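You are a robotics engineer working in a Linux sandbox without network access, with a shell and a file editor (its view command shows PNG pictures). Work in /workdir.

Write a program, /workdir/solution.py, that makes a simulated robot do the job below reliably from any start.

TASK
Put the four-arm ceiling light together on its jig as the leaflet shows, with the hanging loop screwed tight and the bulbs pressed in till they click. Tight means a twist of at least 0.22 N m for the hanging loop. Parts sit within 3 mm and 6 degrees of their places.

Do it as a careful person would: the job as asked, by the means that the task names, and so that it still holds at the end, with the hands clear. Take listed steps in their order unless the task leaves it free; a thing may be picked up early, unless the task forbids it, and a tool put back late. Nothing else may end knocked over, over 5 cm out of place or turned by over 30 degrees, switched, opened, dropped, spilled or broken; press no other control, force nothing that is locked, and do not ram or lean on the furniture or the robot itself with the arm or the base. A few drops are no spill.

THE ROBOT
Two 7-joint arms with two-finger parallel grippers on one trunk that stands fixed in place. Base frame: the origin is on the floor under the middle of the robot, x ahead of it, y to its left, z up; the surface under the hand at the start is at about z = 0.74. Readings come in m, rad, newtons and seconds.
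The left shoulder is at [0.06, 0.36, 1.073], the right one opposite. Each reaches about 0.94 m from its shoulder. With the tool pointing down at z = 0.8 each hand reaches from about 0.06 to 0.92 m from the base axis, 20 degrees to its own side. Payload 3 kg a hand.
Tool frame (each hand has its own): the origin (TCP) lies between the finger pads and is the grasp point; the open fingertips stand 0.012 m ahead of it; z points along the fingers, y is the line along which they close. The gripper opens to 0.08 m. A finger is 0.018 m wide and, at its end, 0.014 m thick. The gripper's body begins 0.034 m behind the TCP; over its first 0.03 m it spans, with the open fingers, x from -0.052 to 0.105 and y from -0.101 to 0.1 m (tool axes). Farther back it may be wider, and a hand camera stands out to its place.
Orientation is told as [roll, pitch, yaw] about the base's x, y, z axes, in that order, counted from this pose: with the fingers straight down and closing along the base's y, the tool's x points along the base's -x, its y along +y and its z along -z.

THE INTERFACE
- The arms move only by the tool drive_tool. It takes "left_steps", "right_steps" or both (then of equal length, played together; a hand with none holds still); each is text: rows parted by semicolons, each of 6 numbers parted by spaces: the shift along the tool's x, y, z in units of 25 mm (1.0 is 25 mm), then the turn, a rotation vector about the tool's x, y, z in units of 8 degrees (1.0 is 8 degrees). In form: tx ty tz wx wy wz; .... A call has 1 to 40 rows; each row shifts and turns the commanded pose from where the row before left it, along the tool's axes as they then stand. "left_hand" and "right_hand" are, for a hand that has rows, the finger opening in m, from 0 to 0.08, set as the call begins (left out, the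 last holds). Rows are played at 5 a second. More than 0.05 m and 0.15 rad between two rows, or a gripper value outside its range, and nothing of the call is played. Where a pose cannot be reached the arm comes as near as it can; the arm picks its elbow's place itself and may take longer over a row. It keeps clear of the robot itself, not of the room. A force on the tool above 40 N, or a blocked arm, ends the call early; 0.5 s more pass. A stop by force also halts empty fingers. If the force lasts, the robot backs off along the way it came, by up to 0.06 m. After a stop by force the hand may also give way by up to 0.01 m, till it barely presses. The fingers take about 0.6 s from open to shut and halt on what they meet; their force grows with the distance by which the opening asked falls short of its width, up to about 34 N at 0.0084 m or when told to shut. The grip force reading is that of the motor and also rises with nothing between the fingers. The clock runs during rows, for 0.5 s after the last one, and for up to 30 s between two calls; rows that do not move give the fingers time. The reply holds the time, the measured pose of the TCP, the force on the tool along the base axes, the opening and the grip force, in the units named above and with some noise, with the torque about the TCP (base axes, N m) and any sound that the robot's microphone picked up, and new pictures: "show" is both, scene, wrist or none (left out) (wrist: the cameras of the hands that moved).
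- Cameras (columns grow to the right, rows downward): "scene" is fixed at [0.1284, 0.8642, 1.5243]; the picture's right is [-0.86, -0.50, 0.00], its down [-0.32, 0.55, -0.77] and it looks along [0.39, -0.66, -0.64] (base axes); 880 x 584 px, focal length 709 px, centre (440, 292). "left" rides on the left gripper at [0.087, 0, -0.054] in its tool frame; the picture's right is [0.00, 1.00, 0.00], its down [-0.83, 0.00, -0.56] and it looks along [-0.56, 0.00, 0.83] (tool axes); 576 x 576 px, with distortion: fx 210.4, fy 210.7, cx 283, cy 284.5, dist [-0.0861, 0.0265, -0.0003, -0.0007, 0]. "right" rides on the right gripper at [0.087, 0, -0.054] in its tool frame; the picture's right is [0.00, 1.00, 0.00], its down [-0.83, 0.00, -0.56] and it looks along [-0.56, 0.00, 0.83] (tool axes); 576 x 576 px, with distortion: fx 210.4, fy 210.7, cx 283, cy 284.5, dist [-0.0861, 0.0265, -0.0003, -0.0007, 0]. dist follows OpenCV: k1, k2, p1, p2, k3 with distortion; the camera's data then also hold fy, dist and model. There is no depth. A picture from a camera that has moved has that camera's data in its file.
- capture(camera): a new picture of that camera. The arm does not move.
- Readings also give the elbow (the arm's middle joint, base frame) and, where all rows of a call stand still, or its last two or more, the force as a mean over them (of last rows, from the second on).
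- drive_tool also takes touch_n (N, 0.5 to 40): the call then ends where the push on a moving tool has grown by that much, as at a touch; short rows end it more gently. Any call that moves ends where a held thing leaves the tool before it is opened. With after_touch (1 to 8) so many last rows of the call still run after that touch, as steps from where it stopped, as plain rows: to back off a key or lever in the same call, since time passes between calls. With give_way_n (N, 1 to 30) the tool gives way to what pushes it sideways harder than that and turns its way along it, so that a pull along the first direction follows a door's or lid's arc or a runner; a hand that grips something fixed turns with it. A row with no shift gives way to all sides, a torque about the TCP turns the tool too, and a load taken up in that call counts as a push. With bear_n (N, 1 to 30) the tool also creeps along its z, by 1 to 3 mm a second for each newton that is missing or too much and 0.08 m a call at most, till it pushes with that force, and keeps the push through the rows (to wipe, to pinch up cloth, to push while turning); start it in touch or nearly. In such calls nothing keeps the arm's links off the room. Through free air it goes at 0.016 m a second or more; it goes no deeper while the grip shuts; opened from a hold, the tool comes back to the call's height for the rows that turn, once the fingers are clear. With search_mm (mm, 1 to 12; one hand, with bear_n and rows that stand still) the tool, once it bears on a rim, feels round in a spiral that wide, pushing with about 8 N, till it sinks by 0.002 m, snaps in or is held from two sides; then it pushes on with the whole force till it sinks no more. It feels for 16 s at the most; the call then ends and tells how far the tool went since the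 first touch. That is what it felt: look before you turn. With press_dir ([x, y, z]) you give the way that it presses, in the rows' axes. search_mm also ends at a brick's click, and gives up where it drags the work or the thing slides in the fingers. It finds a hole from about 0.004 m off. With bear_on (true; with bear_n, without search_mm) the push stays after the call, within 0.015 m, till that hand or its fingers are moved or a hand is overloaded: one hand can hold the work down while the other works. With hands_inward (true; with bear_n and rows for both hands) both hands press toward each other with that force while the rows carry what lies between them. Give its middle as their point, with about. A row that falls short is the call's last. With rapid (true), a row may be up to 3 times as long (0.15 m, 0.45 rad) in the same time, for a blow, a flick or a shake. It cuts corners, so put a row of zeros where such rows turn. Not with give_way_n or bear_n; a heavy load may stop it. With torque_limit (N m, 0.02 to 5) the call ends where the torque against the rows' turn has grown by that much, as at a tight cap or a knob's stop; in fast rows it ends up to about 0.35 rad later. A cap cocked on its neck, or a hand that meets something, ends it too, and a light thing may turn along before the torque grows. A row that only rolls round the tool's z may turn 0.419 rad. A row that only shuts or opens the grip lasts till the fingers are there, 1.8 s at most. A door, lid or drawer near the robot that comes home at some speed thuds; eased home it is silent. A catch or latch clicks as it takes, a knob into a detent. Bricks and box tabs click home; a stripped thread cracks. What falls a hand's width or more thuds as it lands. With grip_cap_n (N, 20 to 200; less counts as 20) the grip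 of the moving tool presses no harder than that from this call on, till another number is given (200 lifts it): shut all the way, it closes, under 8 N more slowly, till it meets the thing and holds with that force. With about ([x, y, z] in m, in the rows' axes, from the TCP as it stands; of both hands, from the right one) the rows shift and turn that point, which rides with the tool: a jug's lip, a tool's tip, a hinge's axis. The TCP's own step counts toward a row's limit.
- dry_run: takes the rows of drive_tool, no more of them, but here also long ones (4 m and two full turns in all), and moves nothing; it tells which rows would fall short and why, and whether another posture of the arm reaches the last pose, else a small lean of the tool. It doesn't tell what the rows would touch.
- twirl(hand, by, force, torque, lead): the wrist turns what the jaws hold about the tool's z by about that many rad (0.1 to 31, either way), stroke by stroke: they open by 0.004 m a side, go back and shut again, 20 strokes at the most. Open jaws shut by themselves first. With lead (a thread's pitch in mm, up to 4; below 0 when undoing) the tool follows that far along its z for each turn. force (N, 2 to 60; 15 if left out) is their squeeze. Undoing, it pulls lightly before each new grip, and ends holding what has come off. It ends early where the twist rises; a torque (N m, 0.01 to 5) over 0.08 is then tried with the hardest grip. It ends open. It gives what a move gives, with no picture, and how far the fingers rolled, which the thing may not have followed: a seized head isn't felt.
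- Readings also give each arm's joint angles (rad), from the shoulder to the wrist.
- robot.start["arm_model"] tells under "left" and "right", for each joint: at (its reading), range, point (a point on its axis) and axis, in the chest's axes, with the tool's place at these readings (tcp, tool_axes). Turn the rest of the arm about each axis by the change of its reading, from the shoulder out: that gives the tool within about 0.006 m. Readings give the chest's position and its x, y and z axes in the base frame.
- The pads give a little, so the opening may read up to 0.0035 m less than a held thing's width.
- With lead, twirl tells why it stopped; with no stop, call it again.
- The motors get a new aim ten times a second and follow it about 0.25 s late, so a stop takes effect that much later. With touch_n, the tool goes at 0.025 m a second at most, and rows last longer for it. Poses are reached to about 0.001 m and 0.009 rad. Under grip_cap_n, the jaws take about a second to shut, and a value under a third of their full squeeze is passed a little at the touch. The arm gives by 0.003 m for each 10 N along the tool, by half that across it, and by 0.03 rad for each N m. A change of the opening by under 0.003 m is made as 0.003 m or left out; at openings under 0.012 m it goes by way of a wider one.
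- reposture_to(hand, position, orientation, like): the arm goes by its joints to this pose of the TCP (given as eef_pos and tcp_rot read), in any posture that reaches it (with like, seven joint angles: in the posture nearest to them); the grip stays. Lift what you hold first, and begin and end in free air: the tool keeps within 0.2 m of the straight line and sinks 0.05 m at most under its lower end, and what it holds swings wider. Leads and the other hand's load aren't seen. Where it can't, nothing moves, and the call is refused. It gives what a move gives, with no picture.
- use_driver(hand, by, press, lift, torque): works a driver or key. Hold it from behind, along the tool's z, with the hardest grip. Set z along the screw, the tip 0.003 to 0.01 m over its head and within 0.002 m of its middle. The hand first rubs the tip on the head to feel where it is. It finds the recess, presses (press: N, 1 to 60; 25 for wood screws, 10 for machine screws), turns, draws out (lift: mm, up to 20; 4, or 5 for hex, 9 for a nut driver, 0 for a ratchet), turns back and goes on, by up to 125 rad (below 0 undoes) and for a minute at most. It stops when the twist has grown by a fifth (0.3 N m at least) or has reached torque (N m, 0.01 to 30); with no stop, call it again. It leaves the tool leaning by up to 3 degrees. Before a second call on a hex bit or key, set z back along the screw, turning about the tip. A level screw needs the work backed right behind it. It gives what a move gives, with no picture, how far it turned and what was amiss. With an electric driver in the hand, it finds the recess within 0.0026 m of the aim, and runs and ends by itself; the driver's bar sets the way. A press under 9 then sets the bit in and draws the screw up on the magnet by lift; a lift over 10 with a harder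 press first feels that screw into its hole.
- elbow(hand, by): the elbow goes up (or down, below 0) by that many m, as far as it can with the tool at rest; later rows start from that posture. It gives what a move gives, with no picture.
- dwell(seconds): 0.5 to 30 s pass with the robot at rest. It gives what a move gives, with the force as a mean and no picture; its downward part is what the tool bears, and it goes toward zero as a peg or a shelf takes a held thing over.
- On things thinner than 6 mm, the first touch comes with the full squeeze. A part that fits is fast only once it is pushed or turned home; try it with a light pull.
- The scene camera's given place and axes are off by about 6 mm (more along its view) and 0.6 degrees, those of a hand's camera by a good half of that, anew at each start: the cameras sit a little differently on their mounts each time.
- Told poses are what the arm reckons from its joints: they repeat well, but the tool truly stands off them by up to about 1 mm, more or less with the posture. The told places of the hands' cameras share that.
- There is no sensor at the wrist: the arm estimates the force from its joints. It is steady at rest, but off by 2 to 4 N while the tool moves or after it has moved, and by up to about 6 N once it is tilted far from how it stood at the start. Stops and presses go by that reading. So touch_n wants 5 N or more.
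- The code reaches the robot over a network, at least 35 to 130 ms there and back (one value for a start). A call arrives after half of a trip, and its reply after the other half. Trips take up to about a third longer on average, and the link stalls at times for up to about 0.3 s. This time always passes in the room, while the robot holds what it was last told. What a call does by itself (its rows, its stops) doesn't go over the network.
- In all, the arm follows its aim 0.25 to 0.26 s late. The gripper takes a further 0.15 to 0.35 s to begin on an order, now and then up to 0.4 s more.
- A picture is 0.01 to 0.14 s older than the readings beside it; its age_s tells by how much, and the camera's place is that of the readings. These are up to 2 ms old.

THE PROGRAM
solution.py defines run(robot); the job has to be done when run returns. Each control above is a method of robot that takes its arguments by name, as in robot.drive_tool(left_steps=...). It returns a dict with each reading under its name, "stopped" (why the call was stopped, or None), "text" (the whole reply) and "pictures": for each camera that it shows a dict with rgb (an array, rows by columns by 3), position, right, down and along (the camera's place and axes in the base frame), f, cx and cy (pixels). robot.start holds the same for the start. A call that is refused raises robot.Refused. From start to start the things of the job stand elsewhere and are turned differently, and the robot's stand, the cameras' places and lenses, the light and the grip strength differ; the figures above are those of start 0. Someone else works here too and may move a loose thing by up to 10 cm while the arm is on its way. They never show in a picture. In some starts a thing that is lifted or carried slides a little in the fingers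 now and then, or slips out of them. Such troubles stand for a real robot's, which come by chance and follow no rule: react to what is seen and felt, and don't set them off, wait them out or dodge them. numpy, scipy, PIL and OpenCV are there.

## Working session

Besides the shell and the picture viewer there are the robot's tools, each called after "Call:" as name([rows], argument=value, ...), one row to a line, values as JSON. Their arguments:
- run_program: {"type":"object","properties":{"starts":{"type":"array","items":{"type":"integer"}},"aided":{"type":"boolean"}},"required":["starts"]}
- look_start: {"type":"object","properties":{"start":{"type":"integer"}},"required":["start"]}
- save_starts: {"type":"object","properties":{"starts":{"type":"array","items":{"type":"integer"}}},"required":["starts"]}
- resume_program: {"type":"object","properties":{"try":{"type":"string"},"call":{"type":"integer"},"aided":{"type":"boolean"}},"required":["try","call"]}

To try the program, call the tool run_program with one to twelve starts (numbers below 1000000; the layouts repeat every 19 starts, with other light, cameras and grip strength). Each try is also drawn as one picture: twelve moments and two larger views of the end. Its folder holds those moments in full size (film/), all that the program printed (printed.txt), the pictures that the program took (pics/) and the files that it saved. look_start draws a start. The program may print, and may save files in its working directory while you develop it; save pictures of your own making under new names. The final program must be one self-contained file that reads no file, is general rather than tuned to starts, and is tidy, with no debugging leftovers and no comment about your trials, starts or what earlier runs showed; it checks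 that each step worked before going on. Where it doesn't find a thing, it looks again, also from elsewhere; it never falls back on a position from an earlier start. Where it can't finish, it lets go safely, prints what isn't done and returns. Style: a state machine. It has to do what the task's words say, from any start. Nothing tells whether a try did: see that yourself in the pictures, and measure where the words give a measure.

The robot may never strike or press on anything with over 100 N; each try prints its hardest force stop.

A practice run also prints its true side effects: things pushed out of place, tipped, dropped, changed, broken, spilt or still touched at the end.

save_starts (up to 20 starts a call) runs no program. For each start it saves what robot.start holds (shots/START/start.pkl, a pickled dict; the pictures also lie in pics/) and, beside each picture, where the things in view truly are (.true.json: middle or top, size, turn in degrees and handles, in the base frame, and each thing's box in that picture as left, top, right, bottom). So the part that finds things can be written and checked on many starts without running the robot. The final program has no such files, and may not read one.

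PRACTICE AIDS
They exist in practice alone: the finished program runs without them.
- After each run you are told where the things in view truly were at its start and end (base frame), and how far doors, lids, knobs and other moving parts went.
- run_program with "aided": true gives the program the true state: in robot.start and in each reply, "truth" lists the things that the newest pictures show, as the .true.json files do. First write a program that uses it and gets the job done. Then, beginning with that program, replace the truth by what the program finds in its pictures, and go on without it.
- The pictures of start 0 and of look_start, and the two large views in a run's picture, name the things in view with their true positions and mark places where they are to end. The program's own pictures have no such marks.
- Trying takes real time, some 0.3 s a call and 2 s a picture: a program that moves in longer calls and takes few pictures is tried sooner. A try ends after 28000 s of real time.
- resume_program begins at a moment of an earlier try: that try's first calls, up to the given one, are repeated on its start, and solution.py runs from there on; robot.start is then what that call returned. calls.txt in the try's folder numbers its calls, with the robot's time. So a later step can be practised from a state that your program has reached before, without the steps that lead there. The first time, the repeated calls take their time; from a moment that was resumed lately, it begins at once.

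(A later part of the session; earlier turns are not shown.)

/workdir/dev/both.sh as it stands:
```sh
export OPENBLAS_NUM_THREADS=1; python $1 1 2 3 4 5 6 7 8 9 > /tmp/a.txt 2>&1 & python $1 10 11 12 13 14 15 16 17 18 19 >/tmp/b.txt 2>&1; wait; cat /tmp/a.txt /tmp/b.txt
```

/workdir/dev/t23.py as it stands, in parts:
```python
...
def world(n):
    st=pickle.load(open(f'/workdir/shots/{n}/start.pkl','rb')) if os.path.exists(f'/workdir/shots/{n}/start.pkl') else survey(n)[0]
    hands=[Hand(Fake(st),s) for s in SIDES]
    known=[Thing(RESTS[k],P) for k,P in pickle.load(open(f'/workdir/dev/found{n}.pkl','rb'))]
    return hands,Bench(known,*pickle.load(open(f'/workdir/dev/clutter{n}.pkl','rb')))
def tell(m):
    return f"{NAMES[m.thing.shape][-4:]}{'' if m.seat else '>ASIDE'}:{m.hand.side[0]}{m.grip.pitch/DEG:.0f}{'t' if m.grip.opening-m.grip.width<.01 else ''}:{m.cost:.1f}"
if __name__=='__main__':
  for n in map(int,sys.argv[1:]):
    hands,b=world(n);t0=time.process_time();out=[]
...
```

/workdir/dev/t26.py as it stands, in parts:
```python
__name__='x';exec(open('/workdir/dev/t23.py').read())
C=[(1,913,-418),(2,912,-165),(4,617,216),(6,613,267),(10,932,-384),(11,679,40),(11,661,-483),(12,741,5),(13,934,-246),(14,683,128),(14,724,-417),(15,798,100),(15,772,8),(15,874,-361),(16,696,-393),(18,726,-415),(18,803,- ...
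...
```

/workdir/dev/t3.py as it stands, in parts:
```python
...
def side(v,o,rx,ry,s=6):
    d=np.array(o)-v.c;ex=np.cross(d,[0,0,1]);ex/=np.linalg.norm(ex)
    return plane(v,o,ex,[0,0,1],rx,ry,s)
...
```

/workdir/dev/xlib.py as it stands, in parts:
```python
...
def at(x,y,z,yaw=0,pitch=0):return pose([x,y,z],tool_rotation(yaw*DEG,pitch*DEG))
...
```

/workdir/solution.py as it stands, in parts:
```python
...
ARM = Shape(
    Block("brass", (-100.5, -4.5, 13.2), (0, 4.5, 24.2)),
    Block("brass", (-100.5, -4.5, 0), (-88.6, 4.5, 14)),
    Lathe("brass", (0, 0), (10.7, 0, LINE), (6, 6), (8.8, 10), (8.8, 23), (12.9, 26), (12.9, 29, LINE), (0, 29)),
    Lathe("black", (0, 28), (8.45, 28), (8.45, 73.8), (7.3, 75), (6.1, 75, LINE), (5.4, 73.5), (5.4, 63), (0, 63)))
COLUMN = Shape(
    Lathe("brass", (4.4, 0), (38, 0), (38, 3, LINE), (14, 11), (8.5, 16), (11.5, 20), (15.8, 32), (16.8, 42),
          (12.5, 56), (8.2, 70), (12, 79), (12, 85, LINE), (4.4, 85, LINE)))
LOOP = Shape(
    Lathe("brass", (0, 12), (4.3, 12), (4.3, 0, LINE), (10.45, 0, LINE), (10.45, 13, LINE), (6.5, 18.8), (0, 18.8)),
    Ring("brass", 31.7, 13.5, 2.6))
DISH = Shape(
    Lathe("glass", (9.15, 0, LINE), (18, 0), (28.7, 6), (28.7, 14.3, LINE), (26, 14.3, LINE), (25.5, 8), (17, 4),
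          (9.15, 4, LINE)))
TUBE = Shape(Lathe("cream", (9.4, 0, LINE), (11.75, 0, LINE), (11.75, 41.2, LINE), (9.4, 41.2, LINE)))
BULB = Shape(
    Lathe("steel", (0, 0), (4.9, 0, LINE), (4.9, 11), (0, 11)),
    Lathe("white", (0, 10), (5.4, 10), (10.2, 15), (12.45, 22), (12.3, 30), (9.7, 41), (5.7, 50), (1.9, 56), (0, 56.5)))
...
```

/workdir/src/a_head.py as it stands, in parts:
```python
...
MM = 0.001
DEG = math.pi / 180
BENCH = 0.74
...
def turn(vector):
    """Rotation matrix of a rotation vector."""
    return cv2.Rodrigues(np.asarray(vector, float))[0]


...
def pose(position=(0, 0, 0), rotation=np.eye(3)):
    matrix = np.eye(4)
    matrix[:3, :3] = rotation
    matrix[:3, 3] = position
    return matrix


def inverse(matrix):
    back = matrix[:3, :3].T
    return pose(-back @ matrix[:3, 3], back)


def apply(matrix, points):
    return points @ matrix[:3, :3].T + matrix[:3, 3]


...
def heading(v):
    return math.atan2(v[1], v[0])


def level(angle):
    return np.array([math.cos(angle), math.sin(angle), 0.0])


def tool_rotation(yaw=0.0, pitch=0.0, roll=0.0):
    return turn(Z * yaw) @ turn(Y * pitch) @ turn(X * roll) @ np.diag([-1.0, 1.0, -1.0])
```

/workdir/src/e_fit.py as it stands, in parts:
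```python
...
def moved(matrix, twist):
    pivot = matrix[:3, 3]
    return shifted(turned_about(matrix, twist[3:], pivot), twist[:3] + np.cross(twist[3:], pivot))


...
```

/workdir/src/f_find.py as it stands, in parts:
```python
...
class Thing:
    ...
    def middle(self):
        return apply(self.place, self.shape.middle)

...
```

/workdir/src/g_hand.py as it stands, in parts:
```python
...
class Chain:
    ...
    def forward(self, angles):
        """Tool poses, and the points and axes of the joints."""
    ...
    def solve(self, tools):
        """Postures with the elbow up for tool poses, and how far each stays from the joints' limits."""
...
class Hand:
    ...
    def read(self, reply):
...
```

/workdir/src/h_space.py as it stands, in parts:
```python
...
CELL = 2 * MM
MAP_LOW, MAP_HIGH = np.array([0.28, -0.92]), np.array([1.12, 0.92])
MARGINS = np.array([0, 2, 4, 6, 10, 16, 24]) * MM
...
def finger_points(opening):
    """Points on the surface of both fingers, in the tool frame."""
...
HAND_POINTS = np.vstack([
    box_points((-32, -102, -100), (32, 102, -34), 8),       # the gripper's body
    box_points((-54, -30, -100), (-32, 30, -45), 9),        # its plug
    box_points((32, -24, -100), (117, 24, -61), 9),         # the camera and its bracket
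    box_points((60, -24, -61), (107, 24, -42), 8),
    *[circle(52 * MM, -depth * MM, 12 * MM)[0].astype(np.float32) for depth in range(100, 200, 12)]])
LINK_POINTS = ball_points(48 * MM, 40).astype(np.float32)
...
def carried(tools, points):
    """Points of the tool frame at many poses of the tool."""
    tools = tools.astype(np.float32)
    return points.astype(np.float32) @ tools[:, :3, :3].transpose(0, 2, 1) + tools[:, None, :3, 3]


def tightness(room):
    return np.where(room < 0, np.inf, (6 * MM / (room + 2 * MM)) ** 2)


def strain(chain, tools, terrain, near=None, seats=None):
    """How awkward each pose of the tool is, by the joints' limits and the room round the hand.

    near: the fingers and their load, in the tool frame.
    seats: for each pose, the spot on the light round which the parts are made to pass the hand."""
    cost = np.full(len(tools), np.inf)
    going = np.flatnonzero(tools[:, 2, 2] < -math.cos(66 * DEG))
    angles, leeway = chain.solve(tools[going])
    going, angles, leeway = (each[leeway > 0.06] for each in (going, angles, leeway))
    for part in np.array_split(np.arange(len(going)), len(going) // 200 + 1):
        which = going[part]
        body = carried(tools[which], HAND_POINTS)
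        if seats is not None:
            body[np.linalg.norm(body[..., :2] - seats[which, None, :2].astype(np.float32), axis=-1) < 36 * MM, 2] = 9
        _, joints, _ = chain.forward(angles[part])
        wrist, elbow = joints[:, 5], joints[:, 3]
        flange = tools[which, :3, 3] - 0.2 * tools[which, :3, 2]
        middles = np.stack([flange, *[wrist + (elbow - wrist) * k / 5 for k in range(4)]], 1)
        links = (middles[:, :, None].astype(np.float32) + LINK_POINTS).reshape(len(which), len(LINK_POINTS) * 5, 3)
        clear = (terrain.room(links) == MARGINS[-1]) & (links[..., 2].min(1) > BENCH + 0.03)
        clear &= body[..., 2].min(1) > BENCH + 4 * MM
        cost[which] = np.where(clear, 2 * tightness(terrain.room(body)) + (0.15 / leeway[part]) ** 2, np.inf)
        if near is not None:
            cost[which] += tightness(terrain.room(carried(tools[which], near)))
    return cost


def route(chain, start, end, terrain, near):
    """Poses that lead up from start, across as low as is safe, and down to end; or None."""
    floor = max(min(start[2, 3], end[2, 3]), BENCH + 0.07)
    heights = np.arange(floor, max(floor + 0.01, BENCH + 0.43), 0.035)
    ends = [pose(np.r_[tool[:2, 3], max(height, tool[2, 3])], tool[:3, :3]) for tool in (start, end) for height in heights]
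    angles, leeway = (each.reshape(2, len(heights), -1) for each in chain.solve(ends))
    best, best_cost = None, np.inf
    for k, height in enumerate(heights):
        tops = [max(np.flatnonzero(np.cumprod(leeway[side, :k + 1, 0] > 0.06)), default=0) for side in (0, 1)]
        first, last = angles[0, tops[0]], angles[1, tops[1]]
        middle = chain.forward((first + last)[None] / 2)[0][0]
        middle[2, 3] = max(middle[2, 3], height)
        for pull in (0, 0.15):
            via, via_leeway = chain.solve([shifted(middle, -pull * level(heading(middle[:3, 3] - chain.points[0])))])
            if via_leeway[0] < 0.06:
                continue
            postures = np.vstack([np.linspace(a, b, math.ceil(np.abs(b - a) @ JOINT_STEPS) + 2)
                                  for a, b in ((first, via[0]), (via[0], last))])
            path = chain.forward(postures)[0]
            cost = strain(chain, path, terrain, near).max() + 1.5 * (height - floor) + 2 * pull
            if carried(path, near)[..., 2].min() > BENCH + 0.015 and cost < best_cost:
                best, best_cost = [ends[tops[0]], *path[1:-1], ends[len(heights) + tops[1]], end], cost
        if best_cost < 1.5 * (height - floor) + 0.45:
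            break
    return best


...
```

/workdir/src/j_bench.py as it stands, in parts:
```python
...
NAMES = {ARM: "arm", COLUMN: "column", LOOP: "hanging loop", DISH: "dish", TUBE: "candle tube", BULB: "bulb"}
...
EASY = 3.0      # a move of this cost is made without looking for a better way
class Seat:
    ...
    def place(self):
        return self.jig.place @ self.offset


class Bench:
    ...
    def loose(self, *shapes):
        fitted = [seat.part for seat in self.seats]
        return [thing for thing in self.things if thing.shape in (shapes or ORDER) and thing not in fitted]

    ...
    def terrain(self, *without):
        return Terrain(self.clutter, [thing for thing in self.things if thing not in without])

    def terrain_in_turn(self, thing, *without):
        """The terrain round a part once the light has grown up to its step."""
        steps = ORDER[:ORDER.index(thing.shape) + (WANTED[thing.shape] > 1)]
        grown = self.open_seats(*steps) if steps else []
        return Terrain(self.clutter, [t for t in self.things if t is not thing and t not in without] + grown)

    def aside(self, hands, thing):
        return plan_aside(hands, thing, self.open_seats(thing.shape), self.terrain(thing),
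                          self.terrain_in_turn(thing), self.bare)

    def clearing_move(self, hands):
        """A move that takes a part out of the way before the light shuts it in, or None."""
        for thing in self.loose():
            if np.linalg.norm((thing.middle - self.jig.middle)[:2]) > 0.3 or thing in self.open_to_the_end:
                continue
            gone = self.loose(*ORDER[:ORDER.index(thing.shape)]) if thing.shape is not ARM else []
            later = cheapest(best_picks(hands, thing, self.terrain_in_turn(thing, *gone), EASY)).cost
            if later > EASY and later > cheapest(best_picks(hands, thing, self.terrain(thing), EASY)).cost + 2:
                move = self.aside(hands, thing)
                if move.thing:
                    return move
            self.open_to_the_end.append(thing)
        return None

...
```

View /workdir/dev/a.png

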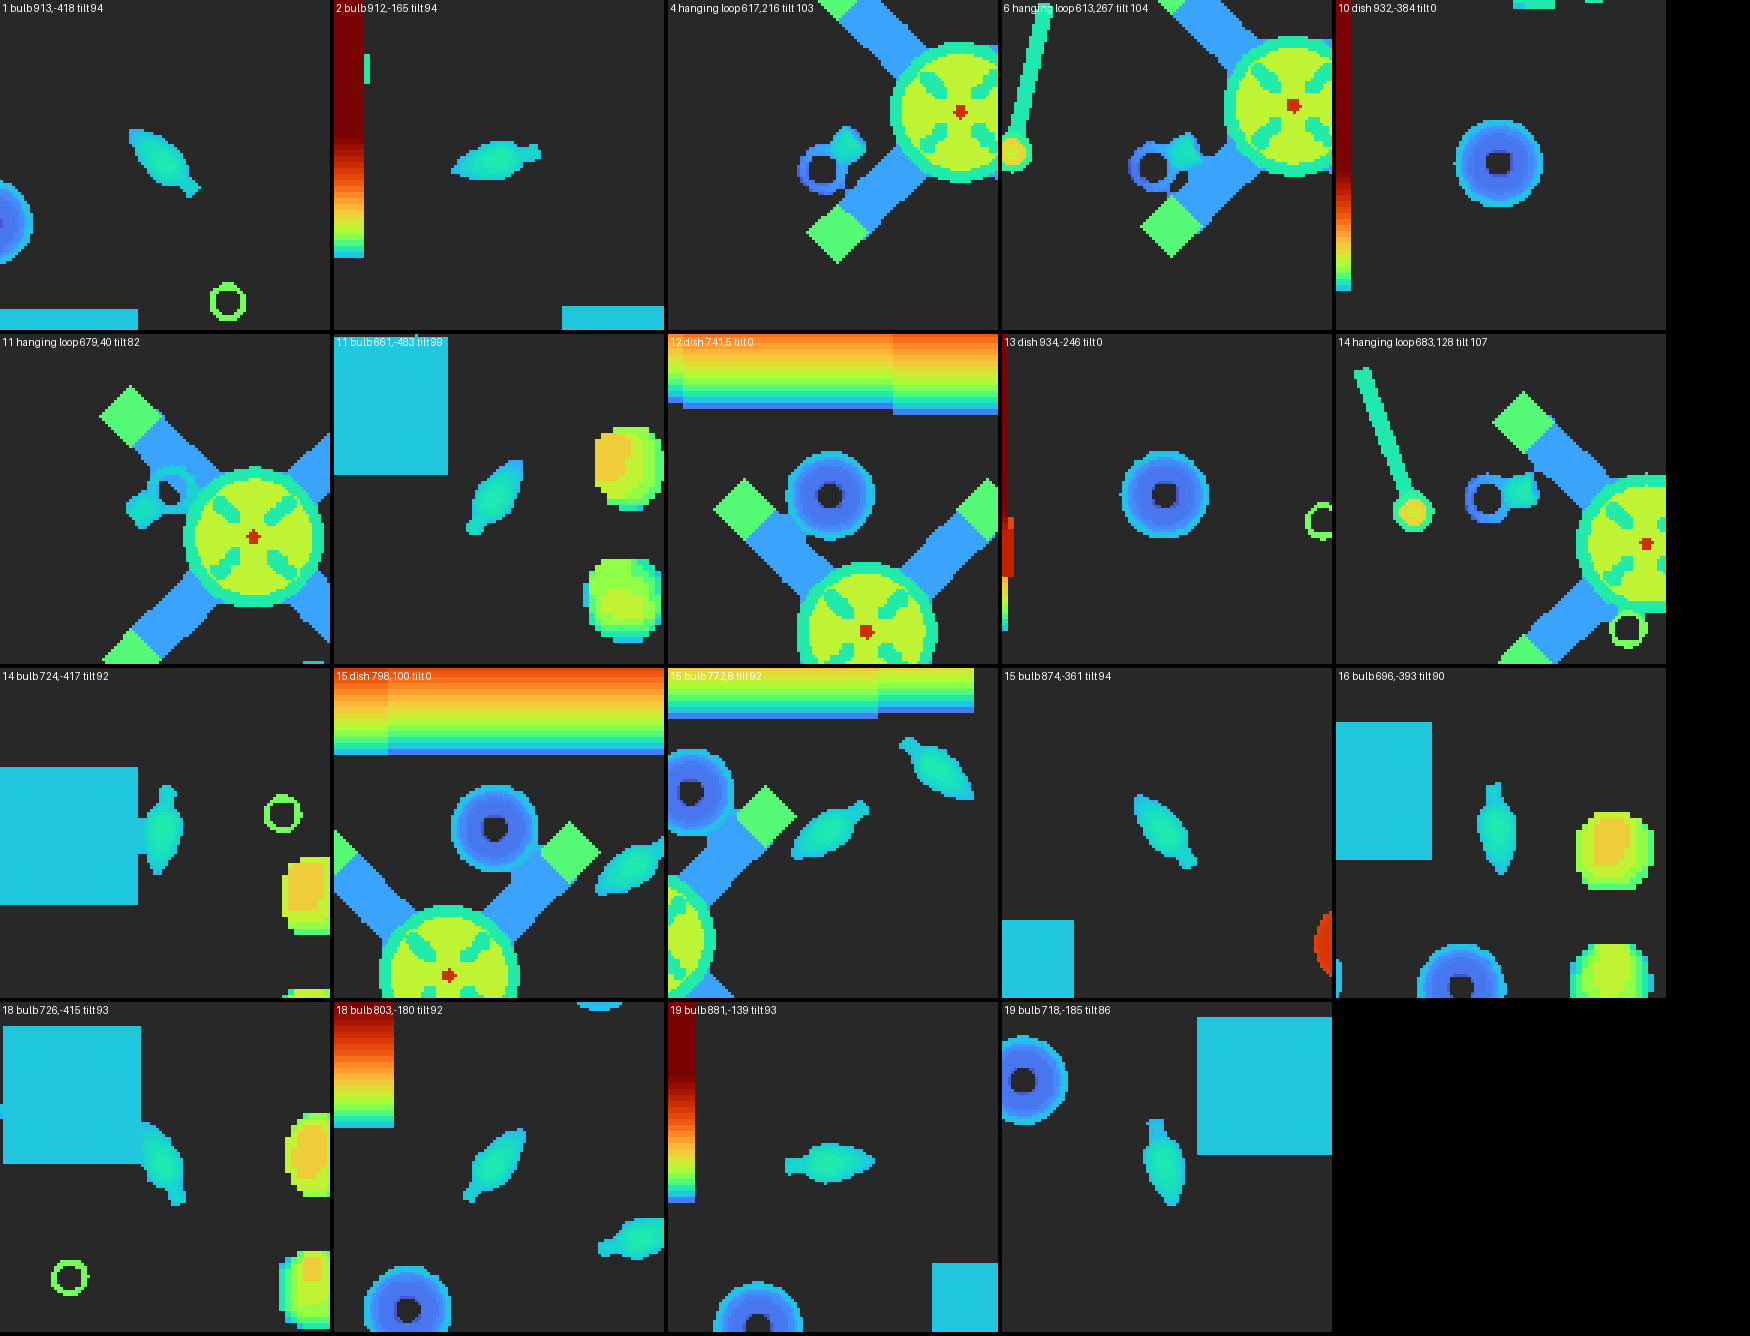

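```bash
cd /workdir; python - <<'E'
s=open('/workdir/src/h_space.py').read()
a=s.index("def strain(");b=s.index("def route(")
s=s[:a]+'''def crowding(tools, terrain, near=None, seats=None):
    """How little room the hand has at each pose.

    near: the fingers and their load, in the tool frame.
    seats: for each pose, the spot on the light round which the parts are made to pass the hand."""
    cost = np.where(tools[:, 2, 2] < -math.cos(66 * DEG), 0.0, np.inf)
    for which in np.array_split(np.arange(len(tools)), len(tools) // 200 + 1):
        if near is not None:
            cost[which] += tightness(terrain.room(carried(tools[which], near)))
        which = which[cost[which] < np.inf]
        body = carried(tools[which], HAND_POINTS)
        if seats is not None:
            body[np.linalg.norm(body[..., :2] - seats[which, None, :2].astype(np.float32), axis=-1) < 36 * MM, 2] = 9
        cost[which] += np.where(body[..., 2].min(1) > BENCH + 4 * MM, 2 * tightness(terrain.room(body)), np.inf)
    return cost


def strain(chain, tools, terrain, costs):
    """Adds to the costs of poses how near the joints come to their limits and the links to the bench."""
    going, total = np.flatnonzero(costs < np.inf), np.full(len(tools), np.inf)
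    if len(going):
        angles, leeway = chain.solve(tools[going])
        _, joints, _ = chain.forward(angles)
        flange, wrist, elbow = tools[going, :3, 3] - 0.2 * tools[going, :3, 2], joints[:, 5], joints[:, 3]
        middles = np.stack([flange, *[wrist + (elbow - wrist) * k / 5 for k in range(4)]], 1)
        links = (middles[:, :, None].astype(np.float32) + LINK_POINTS).reshape(len(going), -1, 3)
        clear = (leeway > 0.06) & (terrain.room(links) == MARGINS[-1]) & (links[..., 2].min(1) > BENCH + 0.03)
        total[going[clear]] = costs[going[clear]] + (0.15 / leeway[clear]) ** 2
    return total


'''+s[b:]
s=s.replace("cost = strain(chain, path, terrain, near).max() + 1.5 * (height - floor) + 2 * pull","cost = strain(chain, path, terrain, crowding(path, terrain, near)).max() + 1.5 * (height - floor) + 2 * pull")
open('/workdir/src/h_space.py','w').write(s)
E
cat > src/i_plan.py <<'E'


# ---------------------------------------------------------------- planning

class Grip:
    """A way to hold a part, in millimetres and degrees.

    along, aside: where the tool stands, along the part's axis and off it.
    skew: by how much the fingers are turned from closing square across a lying part.
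    tips: how far they stay over the bench at least.
    fits: whether the part can be put on the light like this, or only be moved."""

    def __init__(self, along, width, pitch, gap, cost, fits, aside=0, skew=0, tips=2):
        self.along, self.width, self.aside, self.tips = along * MM, width * MM, aside * MM, tips * MM
        self.pitch, self.skew, self.cost, self.fits = pitch * DEG, skew * DEG, cost, fits
        self.opening = self.width + 2 * gap * MM

    def tool(self, place, yaw):
        point = apply(place, Z * self.along) + level(yaw + math.pi / 2) * self.aside
        lowest = BENCH + self.tips + 12 * MM * math.cos(self.pitch) + 9 * MM * abs(math.sin(self.pitch))
        return pose(np.r_[point[:2], max(point[2], lowest)], tool_rotation(yaw, self.pitch))

    def tools(self, place):
        yaws = YAWS if stands(place) else heading(place[:3, 2]) + self.skew + np.array([0, math.pi])
        return [self.tool(place, yaw) for yaw in yaws]


LEANS = (0, -20, 20, -35, 35, 45)
YAWS = np.arange(24) * 15 * DEG


def grips(along, width, fitting=(), pitches=LEANS, cost=0.0, **how):
    """Grips at several pitches, with wide and narrow gaps between the open fingers and the part."""
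    return [Grip(along, width, pitch, gap, cost + extra + 0.4 * (pitch / 35) ** 2 * (pitch != max(fitting, default=0)
                                                                                     or len(fitting) > 2),
                 pitch in fitting, **how)
            for pitch in pitches for gap, extra in ((7, 0), (3.5, 0.8), (2, 2.5))]


STANDING_GRIPS = {
    ARM: grips(66, 16.9, LEANS),
    COLUMN: grips(79, 24, LEANS),
    DISH: grips(17, 57.4, LEANS) + grips(0, 57.4, cost=1.5, tips=10)
    + grips(0, 4.5, pitches=(0, -12, 12), cost=3, aside=26.5, tips=8.5),
    TUBE: grips(34, 23.5, LEANS) + grips(47, 23.5, pitches=(0, -20, 20), cost=1.5)}
LYING_GRIPS = {
    ARM: grips(62, 16.9) + grips(18, 17.6, cost=1),
    COLUMN: grips(42, 33.6, (45,)),
    LOOP: grips(8, 20.9, (45,)) + grips(4, 20.9, cost=3, tips=10) + grips(24, 47.8, cost=3, skew=90, tips=1)
    + [grip for skew in (-25, 25) for grip in grips(6, 25, cost=1.5, skew=skew) + grips(4, 25, cost=4, skew=skew, tips=10)]
    + [grip for skew in (-35, 0, 35) for grip in grips(31.7, 32.2, pitches=(0, -20, 20), cost=2, skew=skew, tips=1)],
    TUBE: grips(30, 23.5, (45,)) + grips(20.6, 41.2, cost=1.5, skew=90),
    BULB: grips(29, 24.8, (35, 45)) + grips(3, 9.4, cost=2) + grips(29.2, 58.5, cost=2.5, skew=90)
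    + grips(27, 24.8, cost=3, tips=10) + grips(28, 31, cost=1.5, skew=-25) + grips(28, 31, cost=1.5, skew=25)}


def stands(place):
    return place[2, 2] > 0.7


def grips_for(shape, place):
    return (STANDING_GRIPS if stands(place) else LYING_GRIPS).get(shape, [])


class Move:
    """A plan to take a thing with a hand and to put it at a goal: on a seat of the light, or aside."""

    def __init__(self, cost=np.inf, thing=None, hand=None, grip=None, tool=None, goal=None, seat=None):
        self.cost, self.thing, self.hand, self.grip, self.tool = cost, thing, hand, grip, tool
        self.goal, self.seat = goal, seat

    @property
    def hold(self):
        """The pose of the thing in the tool frame."""
        return inverse(self.tool) @ self.thing.place


def cheapest(moves):
    return min([Move(), *moves], key=lambda move: move.cost)


def takes(hands, thing, terrain, fitting=False, enough=0.0):
    """The ways in which the hands can take a thing, the best first.

    Grips that cost more in themselves than one already found, by over enough, are left out."""
    choice, moves = [grip for grip in grips_for(thing.shape, thing.place) if grip.fits or not fitting], []
    for tier in sorted({int(grip.cost) for grip in choice}):
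        if cheapest(moves).cost + enough < tier:
            break
        batch = [(grip, np.array(grip.tools(thing.place))) for grip in choice if int(grip.cost) == tier]
        used = [grip for grip, tools in batch for _ in tools]
        costs = np.concatenate([grip.cost + crowding(tools, terrain, finger_points(grip.opening)) for grip, tools in batch])
        tools = np.vstack([tools for _, tools in batch])
        for failed in thing.failures:
            costs += 3 * (np.abs(tools - failed).max((1, 2)) < 0.3)
        for hand in hands:
            moves += [Move(cost, thing, hand, grip, tool)
                      for cost, grip, tool in zip(strain(hand.chain, tools, terrain, costs), used, tools) if cost < np.inf]
    return sorted(moves, key=lambda move: move.cost)


def distinct(moves, count):
    """The first moves that differ in their hand or in how the thing sits in it, apart from a round thing's turn."""
    chosen = []
    for move in moves:
        axes = slice(0 if move.thing.shape is ARM else 2, 3)
        if len(chosen) < count and all(other.hand is not move.hand or np.abs(other.hold - move.hold)[:3, axes].max() > 0.1
                                       for other in chosen):
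            chosen.append(move)
    return chosen


def best_seating(hand, shape, holds, seats, terrain):
    """Of all holds (with their costs), seats and turns on them the least awkward: its cost, hold, goal and seat."""
    spins = [pose(rotation=turn(Z * yaw)) for yaw in ([0] if shape is ARM else YAWS)]
    ways = [(k, seat.place @ spin, seat) for k in range(len(holds)) for seat in seats for spin in spins]
    tools = np.array([goal @ inverse(holds[k][1]) for k, goal, _ in ways])
    costs = crowding(tools, terrain, seats=np.array([goal[:3, 3] for _, goal, _ in ways]))
    costs = strain(hand.chain, tools, terrain, costs + [holds[k][0] for k, _, _ in ways])
    return costs.min(), *ways[costs.argmin()]


def plan_fitting(hands, thing, seats, terrain):
    """The best move that takes a thing straight to one of the seats."""
    best, options = Move(), distinct(takes(hands, thing, terrain, True, 2), 80 if thing.shape is ARM else 8)
    for hand in hands:
        own = [move for move in options if move.hand is hand and move.cost < best.cost]
        if own:
            cost, k, goal, seat = best_seating(hand, thing.shape, [(m.cost, m.hold) for m in own], seats, terrain)
            best = cheapest([best, Move(cost, thing, hand, own[k].grip, own[k].tool, goal, seat)])
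    return best


def open_spots(terrain, bare, radius, middle):
    """Spots of the bare bench with room for a thing of this radius, the roomiest and nearest first."""
    room = cv2.distanceTransform(np.uint8(np.pad(bare & (terrain.top == 0), 1)), cv2.DIST_L2, 5)[1:-1, 1:-1] * CELL
    spots = MAP_LOW + np.argwhere(np.ones_like(room[::10, ::10])) * 10 * CELL
    room = room[::10, ::10].ravel() - radius
    worth = np.where(room > 0.025, np.minimum(room, 0.07) - 0.06 * np.linalg.norm(spots - middle[:2], axis=1), -np.inf)
    chosen = []
    while len(chosen) < 16 and worth.max() > -np.inf:
        chosen.append(spots[worth.argmax()])
        worth[np.linalg.norm(spots - chosen[-1], axis=1) < 0.085] = -np.inf
    return chosen


def plan_aside(hands, thing, seats, terrain, later_terrain, bare):
    """The best move that sets a thing down where it can be taken later and fitted to one of the seats."""
    options, best = distinct(takes(hands, thing, terrain, enough=2), 12), Move()
    spots = open_spots(later_terrain, bare, thing.shape.radius, thing.middle) if options else []
    for rest in [rest for rest in RESTS if rest.shape is thing.shape and rest.slack <= 1 and spots]:
        places = np.array([rest.at(spot, yaw) for spot in spots for yaw in YAWS[::2]])
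        if stands(thing.place) and not stands(places[0]):
            continue
        later = np.min([cost_from(hand, thing.shape, places, seats, later_terrain) for hand in hands], 0)
        later = later + np.linalg.norm(places[:, :2, 3] - thing.middle[:2], axis=1)
        for take in options:
            if take.cost + later.min() + 0.3 < best.cost:
                tools = places @ inverse(take.hold)
                costs = take.cost + later + crowding(tools, terrain, finger_points(take.grip.opening))
                costs = strain(take.hand.chain, tools, terrain, costs)
                best = cheapest([best, Move(costs.min(), thing, take.hand, take.grip, take.tool, places[costs.argmin()])])
    return best


def cost_from(hand, shape, places, seats, terrain):
    """What it would cost a hand to fit a part from each of the places (twelve headings at each spot)."""
    grip = min(grips_for(shape, places[0]), key=lambda grip: (not grip.fits, grip.cost))
    tools = np.array([grip.tool(place, heading(place[:3, 0 if stands(place) else 2])) for place in places])
    costs = strain(hand.chain, tools, terrain, crowding(tools, terrain, finger_points(grip.opening)))
    if stands(places[0]):
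        costs = np.repeat(costs.reshape(-1, 12).min(1), 12)
    if not grip.fits:
        return costs + 5
    spins = [pose(rotation=turn(Z * yaw)) for yaw in (YAWS if shape is ARM else [0])]
    holds = [(0, inverse(tools[0]) @ places[0] @ spin) for spin in spins]
    return costs + min(best_seating(hand, shape, holds, seats, terrain)[0], 4)
E
python - <<'E'
s=open('/workdir/src/j_bench.py').read()
s=s.replace("cheapest(best_picks(hands, thing, self.terrain_in_turn(thing, *gone), EASY))","cheapest(takes(hands, thing, self.terrain_in_turn(thing, *gone)))").replace("cheapest(best_picks(hands, thing, self.terrain(thing), EASY))","cheapest(takes(hands, thing, self.terrain(thing)))")
open('/workdir/src/j_bench.py','w').write(s)
s=open('/workdir/dev/t23.py').read()
a=s.index("def tell");b=s.index("if __name__")
s=s[:a]+'''def tell(m):
    g=m.grip;plain=m.seat and m.cost<3
    return f"{NAMES[m.thing.shape][-4:]}{'' if m.seat else '>'}"+('' if plain else f":{m.hand.side[0]}{g.pitch/DEG:.0f}a{g.along*1e3:.0f}"+(f"k{g.skew/DEG:.0f}" if g.skew else '')+(f"t{g.tips*1e3:.0f}" if g.tips!=.002 else '')+(f"g{(g.opening-g.width)*500:.0f}" if g.opening-g.width<.01 else '')+f":{m.cost:.1f}")
'''+s[b:]
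open('/workdir/dev/t23.py','w').write(s)
E
bash dev/both.sh dev/t23.py
```

```text
1 cpu 16 25 arm>:l-20a66:1.3 dish>:r-12a0t8:4.8 dish>:r20a0t10:3.4 tube>:r-20a34:2.2 arm arm arm arm lumn loop dish dish dish dish>:r35a17:3.0 dish tube tube tube tube bulb bulb bulb>:r20a29:1.5 bulb bulb>:r45a28k-25:4.2 bulb
2 cpu 13 22 dish>:l0a0t10g3:7.5 tube>:r0a34:1.0 arm arm arm arm lumn loop dish dish dish dish tube tube tube tube bulb bulb>:r0a28k-25:3.1 bulb bulb>:r45a28k25:3.4 bulb STUCK bulb[array([ 912., -165.,  752.])]
3 cpu 17 26 dish>:r35a17:2.9 tube>:r0a47:4.2 tube>:r20a34:1.8 tube>:l-20a34:2.0 arm arm arm arm lumn loop>:l45a8:1.9 loop dish dish dish dish tube tube tube tube bulb bulb>:r45a29:1.3 bulb bulb>:r0a29:1.7 bulb bulb>:r0a29:2.2 bulb
4 cpu 12 21 loop>:l45a24k90t1g3:12.3 dish>:r0a17:1.8 arm arm arm arm lumn loop dish dish dish dish tube tube tube tube bulb bulb bulb bulb>:r0a29:2.4 bulb
5 cpu 15 23 dish>:l0a17:2.0 tube>:r0a34:1.4 arm arm arm arm lumn loop dish dish dish dish tube tube tube tube bulb bulb>:r0a29:1.8 bulb bulb>:r0a29:1.8 bulb bulb>:r0a28k-25:4.0 bulb
6 cpu 7 22 loop>:l-20a4t10:14.1 bulb>:r-20a28k-25:4.3 arm arm arm arm lumn loop dish dish dish dish>:r45a17:2.8 dish tube tube tube tube bulb bulb bulb bulb>:r20a28k25:3.6 bulb
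7 cpu 11 24 dish>:l-12a0t8:5.2 dish>:l0a17:1.3 tube>:l0a34:1.4 arm arm arm arm:l35a66:3.4 lumn loop dish dish dish dish tube tube tube tube bulb bulb>:r35a29:2.0 bulb bulb>:r20a29:2.0 bulb bulb>:r45a29:2.4 bulb
8 cpu 14 26 dish>:r-12a0t8:5.1 tube>:r0a34:2.3 tube>:l-20a34:2.0 arm arm arm arm lumn loop>:l20a8:1.6 loop dish dish dish dish tube tube tube tube bulb>:r45a29:0.8 bulb bulb>:r0a29:2.2 bulb bulb>:r20a28k-25:3.5 bulb bulb>:r0a29k90:3.9 bulb
9 cpu 13 23 bulb>:l0a28k-25:3.8 tube>:r20a34:2.3 tube>:r20a34:2.9 arm arm arm arm lumn loop>:l0a8:1.4 loop dish dish dish dish tube tube tube tube bulb bulb bulb bulb>:r20a29:1.6 bulb
10 cpu 14 24 dish>:l20a0t10:3.5 bulb>:r0a29k90:4.8 tube>:l0a34:3.4 arm arm arm arm>:l35a66:1.5 arm lumn loop dish dish dish dish>:r45a17:4.8 dish tube tube tube tube bulb bulb bulb bulb>:r45a29:2.2 bulb
11 cpu 13 24 dish>:l0a17:1.4 dish>:r20a0t10g3:5.0 loop>:l-20a4k-25t10:6.7 arm arm arm arm lumn loop dish dish dish dish tube tube tube tube bulb bulb>:r0a29:1.3 bulb bulb>:r35a28k-25:3.0 bulb bulb>:r20a29k90:4.9 bulb
12 cpu 8 21 tube>:l0a34:1.8 arm arm arm arm lumn loop>:r45a8:0.8 loop dish dish dish STUCK dish[array([741.,   5., 747.])] tube tube tube tube bulb bulb bulb>:r45a29:1.3 bulb bulb
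13 cpu 12 24 arm>:l0a66:0.9 bulb>:r0a29:1.7 bulb>:r0a29:2.9 tube>:l0a34g2:7.1 arm arm arm arm lumn loop>:l45a8:2.1 loop dish dish dish STUCK dish[array([ 934., -246.,  747.])] tube tube tube tube bulb bulb bulb bulb>:r20a29k90:3.8 bulb
14 cpu 10 24 bulb>:r0a28k25:4.2 tube>:l0a34:1.1 tube>:r-20a47:3.5 tube>:r-20a34:3.2 arm arm arm arm lumn STUCK hanging loop[array([683., 128., 749.])] dish dish dish dish tube tube tube tube bulb bulb bulb>:r0a28k25:4.7 bulb bulb>:r0a29k90:12.9 bulb
15 cpu 23 40 dish>:l0a0t8:22.2 dish>:r20a17:2.7 bulb>:l0a29k90g3:25.4 arm arm arm arm>:l-35a66:6.3 arm lumn loop>:l-20a32t1:3.1 loop dish dish dish dish tube tube tube tube bulb bulb bulb bulb>:r20a29k90:7.8 bulb>:l45a29:4.7 bulb>:r45a29:4.6 bulb>:r45a29:4.6 bulb>:r45a29:4.6 bulb>:r45a29:4.6 bulb>:r45a29:4.6 bulb>:r45a29:4.6 bulb>:r45a29:4.6 bulb>:r45a29:4.6 bulb>:r45a29:4.6 bulb>:r45a29:4.6 bulb>:r45a29:4.6 bulb>:r45a29:4.6 bulb>:r45a29:4.6 bulb>:r45a29:4.6 bulb>:r45a29:4.6 bulb>:r45a29:4.6
16 cpu 11 22 dish>:r0a17:2.2 bulb>:l45a29:1.8 tube>:r0a34:2.0 arm arm arm arm lumn loop dish dish dish dish tube tube tube tube bulb bulb bulb bulb>:r20a28k25:4.7 bulb
17 cpu 15 24 dish>:r0a17:1.2 tube>:l0a34:1.1 arm arm arm arm>:l-20a66:2.6 arm lumn loop dish dish dish dish:r45a17:3.2 tube tube tube tube bulb bulb>:r0a29:1.2 bulb bulb>:r0a29:1.5 bulb bulb>:r-20a29:3.5 bulb
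18 cpu 11 22 arm arm arm arm>:r0a66:1.5 arm lumn loop dish dish dish dish>:r45a17:4.7 dish tube tube tube tube bulb bulb bulb>:r20a28k25:3.2 bulb bulb>:r0a29k90:4.0 bulb
19 cpu 12 22 bulb>:l0a29:2.3 arm arm arm arm lumn loop dish dish dish dish tube tube tube tube bulb bulb>:r0a28k25:3.2 bulb bulb>:r0a29k90:3.6 bulb bulb>:r45a28k-25:6.1 bulb
```

```bash
cd /workdir; cat > dev/t27.py <<'E'
__name__='x';exec(open('/workdir/dev/t23.py').read())
def why(n,x,y):
    hands,b=world(n);t=min(b.loose(),key=lambda t:np.linalg.norm(t.middle[:2]*1e3-[x,y]));te=b.terrain(t)
    print('==',n,NAMES[t.shape],t.middle*1e3,'heading',round(heading(t.place[:3,2])/DEG))
    for g in grips_for(t.shape,t.place)[1::3]:
        tools=np.array(g.tools(t.place));f=te.room(carried(tools,finger_points(g.opening)));bd=te.room(carried(tools,HAND_POINTS))
        bd[carried(tools,HAND_POINTS)[...,2].min(1)<BENCH+.004]=-1
        lee=np.max([h.chain.solve(tools)[1] for h in hands],0);c=np.min([strain(h.chain,tools,te,np.zeros(len(tools))) for h in hands],0)
        s=''.join('-' if l<.06 else 'f' if a<0 else 'b' if d<0 else 'l' if k==np.inf else 'O' for l,a,d,k in zip(lee,f,bd,c))
        print(f'p{g.pitch/DEG:.0f}a{g.along*1e3:.0f}k{g.skew/DEG:.0f}t{g.tips*1e3:.0f}:'+s,end='  ')
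    print()
if len(sys.argv)>1:
  for k in range(1,len(sys.argv),3):why(*map(int,sys.argv[k:k+3]))
E
python dev/t27.py 2 912 -165 13 934 -246 12 741 5 14 683 128 15 798 100 15 772 8 14 724 -417 4 617 216 6 613 267
```

```text
== 2 bulb [ 911.8  -164.8   752.41] heading 102
p0a29k0t2:--  p-20a29k0t2:--  p20a29k0t2:--  p-35a29k0t2:--  p35a29k0t2:--  p45a29k0t2:--  p0a3k0t2:--  p-20a3k0t2:--  p20a3k0t2:--  p-35a3k0t2:--  p35a3k0t2:--  p45a3k0t2:--  p0a29k90t2:--  p-20a29k90t2:--  p20a29k90t2:--  p-35a29k90t2:-b  p35a29k90t2:b-  p45a29k90t2:--  p0a27k0t10:--  p-20a27k0t10:--  p20a27k0t10:--  p-35a27k0t10:--  p35a27k0t10:--  p45a27k0t10:--  p0a28k-25t2:--  p-20a28k-25t2:--  p20a28k-25t2:--  p-35a28k-25t2:--  p35a28k-25t2:--  p45a28k-25t2:--  p0a28k25t2:--  p-20a28k25t2:--  p20a28k25t2:--  p-35a28k25t2:--  p35a28k25t2:--  p45a28k25t2:--  
== 13 dish [ 933.78 -245.65  747.15] heading 0
p0a17k0t2:------------------------  p-20a17k0t2:------------------------  p20a17k0t2:------------------------  p-35a17k0t2:bb----------------------  p35a17k0t2:------------bb----------  p45a17k0t2:-----------b------------  p0a0k0t10:------------------------  p-20a0k0t10:------------------------  p20a0k0t10:------------------------  p-35a0k0t10:bb----------------------  p35a0k0t10:------------bb----------  p45a0k0t10:-----------b------------  p0a0k0t8:------------------------  p-12a0k0t8:------------------------  p12a0k0t8:------------------------  
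== 12 dish [741.4    4.89 747.15] heading 0
p0a17k0t2:fffffffffbbffffffffffbbf  p-20a17k0t2:fffffffffb-----fffffffbf  p20a17k0t2:---fffffffbffffffffffb--  p-35a17k0t2:fffffffff-------ffffffff  p35a17k0t2:----fffffffffffffffff---  p45a17k0t2:-----fffffffffffffff----  p0a0k0t10:fffbbbfffbbffffbbbfffbbf  p-20a0k0t10:fffbbffffb-----bbbffffbf  p20a0k0t10:---bbbffffbffffbbffffb--  p-35a0k0t10:fffbbffff-------bbffffff  p35a0k0t10:----bbfffffffffbbffff---  p45a0k0t10:----bbfffffffffbffff----  p0a0k0t8:fffffffffbbbbbbbbbbbbbbf  p-12a0k0t8:fffffffffbbb----bbbbbbbf  p12a0k0t8:ffffffffffbbbbbbb-bb----  
== 14 hanging loop [682.79 128.15 748.56] heading 102
p0a8k0t2:ff  p-20a8k0t2:ff  p20a8k0t2:ff  p-35a8k0t2:ff  p35a8k0t2:ff  p45a8k0t2:ff  p0a4k0t10:ff  p-20a4k0t10:ff  p20a4k0t10:ff  p-35a4k0t10:ff  p35a4k0t10:ff  p45a4k0t10:ff  p0a24k90t1:ff  p-20a24k90t1:ff  p20a24k90t1:ff  p-35a24k90t1:ff  p35a24k90t1:ff  p45a24k90t1:f-  p0a6k-25t2:ff  p-20a6k-25t2:ff  p20a6k-25t2:ff  p-35a6k-25t2:ff  p35a6k-25t2:ff  p45a6k-25t2:ff  p0a4k-25t10:ff  p-20a4k-25t10:ff  p20a4k-25t10:ff  p-35a4k-25t10:ff  p35a4k-25t10:ff  p45a4k-25t10:ff  p0a6k25t2:bb  p-20a6k25t2:fb  p20a6k25t2:bf  p-35a6k25t2:ff  p35a6k25t2:ff  p45a6k25t2:f-  p0a4k25t10:bb  p-20a4k25t10:ff  p20a4k25t10:ff  p-35a4k25t10:ff  p35a4k25t10:ff  p45a4k25t10:f-  p0a32k-35t1:ff  p-20a32k-35t1:ff  p20a32k-35t1:ff  p0a32k0t1:bb  p-20a32k0t1:fb  p20a32k0t1:bf  p0a32k35t1:bb  p-20a32k35t1:bb  p20a32k35t1:bb  
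== 15 dish [797.96  99.78 747.15] heading 0
p0a17k0t2:ffbbbbf---ffffbbbbffffff  p-20a17k0t2:ffbbbb-----------fffffff  p20a17k0t2:-----fff--ffffbbbb------  p-35a17k0t2:ffffb------------fffff--  p35a17k0t2:-----fffff--ffffb-------  p45a17k0t2:-----fffff--fffff-------  p0a0k0t10:ffbbbbb---ffffbbbbbbbfff  p-20a0k0t10:ffbbbb-----------bbbbfff  p20a0k0t10:-----bbb--ffffbbbb------  p-35a0k0t10:ffbfb------------bbbbf--  p35a0k0t10:-----bbbbf--ffbfb-------  p45a0k0t10:-----fbfbf--ffbfbb------  p0a0k0t8:bObbbbf--fffff-------bbb  p-12a0k0t8:bbbbbb------------bbbbbb  p12a0k0t8:--bbbbbf--ffffbb--------  
== 15 bulb [772.09   7.93 752.09] heading 123
p0a29k0t2:-b  p-20a29k0t2:-f  p20a29k0t2:--  p-35a29k0t2:-f  p35a29k0t2:f-  p45a29k0t2:f-  p0a3k0t2:--  p-20a3k0t2:-b  p20a3k0t2:--  p-35a3k0t2:-b  p35a3k0t2:b-  p45a3k0t2:b-  p0a29k90t2:bO  p-20a29k90t2:-f  p20a29k90t2:f-  p-35a29k90t2:-f  p35a29k90t2:f-  p45a29k90t2:f-  p0a27k0t10:-b  p-20a27k0t10:-b  p20a27k0t10:--  p-35a27k0t10:-f  p35a27k0t10:f-  p45a27k0t10:f-  p0a28k-25t2:-b  p-20a28k-25t2:bb  p20a28k-25t2:bb  p-35a28k-25t2:bb  p35a28k-25t2:bb  p45a28k-25t2:bb  p0a28k25t2:ff  p-20a28k25t2:-f  p20a28k25t2:f-  p-35a28k25t2:-f  p35a28k25t2:f-  p45a28k25t2:f-  
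== 14 bulb [ 724.33 -417.35  752.91] heading 172
p0a29k0t2:ff  p-20a29k0t2:f-  p20a29k0t2:-f  p-35a29k0t2:--  p35a29k0t2:--  p45a29k0t2:--  p0a3k0t2:ff  p-20a3k0t2:f-  p20a3k0t2:-f  p-35a3k0t2:--  p35a3k0t2:--  p45a3k0t2:--  p0a29k90t2:Ob  p-20a29k90t2:-f  p20a29k90t2:fO  p-35a29k90t2:-f  p35a29k90t2:fO  p45a29k90t2:ff  p0a27k0t10:ff  p-20a27k0t10:f-  p20a27k0t10:-f  p-35a27k0t10:--  p35a27k0t10:--  p45a27k0t10:--  p0a28k-25t2:ff  p-20a28k-25t2:ff  p20a28k-25t2:ff  p-35a28k-25t2:f-  p35a28k-25t2:ff  p45a28k-25t2:f-  p0a28k25t2:ff  p-20a28k25t2:ff  p20a28k25t2:-f  p-35a28k25t2:ff  p35a28k25t2:ff  p45a28k25t2:f-  
== 4 hanging loop [617.14 216.41 747.36] heading 133
p0a8k0t2:-f  p-20a8k0t2:ff  p20a8k0t2:ff  p-35a8k0t2:ff  p35a8k0t2:ff  p45a8k0t2:ff  p0a4k0t10:-b  p-20a4k0t10:bO  p20a4k0t10:Ob  p-35a4k0t10:fb  p35a4k0t10:bf  p45a4k0t10:bf  p0a24k90t1:bb  p-20a24k90t1:bf  p20a24k90t1:fb  p-35a24k90t1:b-  p35a24k90t1:fb  p45a24k90t1:fO  p0a6k-25t2:-f  p-20a6k-25t2:ff  p20a6k-25t2:ff  p-35a6k-25t2:ff  p35a6k-25t2:ff  p45a6k-25t2:ff  p0a4k-25t10:-O  p-20a4k-25t10:bO  p20a4k-25t10:bb  p-35a4k-25t10:bb  p35a4k-25t10:bb  p45a4k-25t10:fb  p0a6k25t2:ff  p-20a6k25t2:ff  p20a6k25t2:ff  p-35a6k25t2:ff  p35a6k25t2:ff  p45a6k25t2:ff  p0a4k25t10:ff  p-20a4k25t10:ff  p20a4k25t10:ff  p-35a4k25t10:ff  p35a4k25t10:ff  p45a4k25t10:ff  p0a32k-35t1:ff  p-20a32k-35t1:ff  p20a32k-35t1:ff  p0a32k0t1:-f  p-20a32k0t1:ff  p20a32k0t1:ff  p0a32k35t1:ff  p-20a32k35t1:ff  p20a32k35t1:ff  
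== 6 hanging loop [612.67 266.88 747.14] heading 115
p0a8k0t2:-f  p-20a8k0t2:-f  p20a8k0t2:ff  p-35a8k0t2:-f  p35a8k0t2:ff  p45a8k0t2:ff  p0a4k0t10:-O  p-20a4k0t10:-O  p20a4k0t10:bb  p-35a4k0t10:-b  p35a4k0t10:bb  p45a4k0t10:fb  p0a24k90t1:ff  p-20a24k90t1:ff  p20a24k90t1:ff  p-35a24k90t1:fb  p35a24k90t1:bf  p45a24k90t1:bf  p0a6k-25t2:ff  p-20a6k-25t2:ff  p20a6k-25t2:ff  p-35a6k-25t2:ff  p35a6k-25t2:ff  p45a6k-25t2:ff  p0a4k-25t10:bb  p-20a4k-25t10:ff  p20a4k-25t10:ff  p-35a4k-25t10:ff  p35a4k-25t10:ff  p45a4k-25t10:ff  p0a6k25t2:-f  p-20a6k25t2:f-  p20a6k25t2:-f  p-35a6k25t2:ff  p35a6k25t2:ff  p45a6k25t2:ff  p0a4k25t10:-b  p-20a4k25t10:b-  p20a4k25t10:-b  p-35a4k25t10:fb  p35a4k25t10:bf  p45a4k25t10:bf  p0a32k-35t1:ff  p-20a32k-35t1:ff  p20a32k-35t1:ff  p0a32k0t1:-f  p-20a32k0t1:-f  p20a32k0t1:ff  p0a32k35t1:ff  p-20a32k35t1:f-  p20a32k35t1:-f  
```

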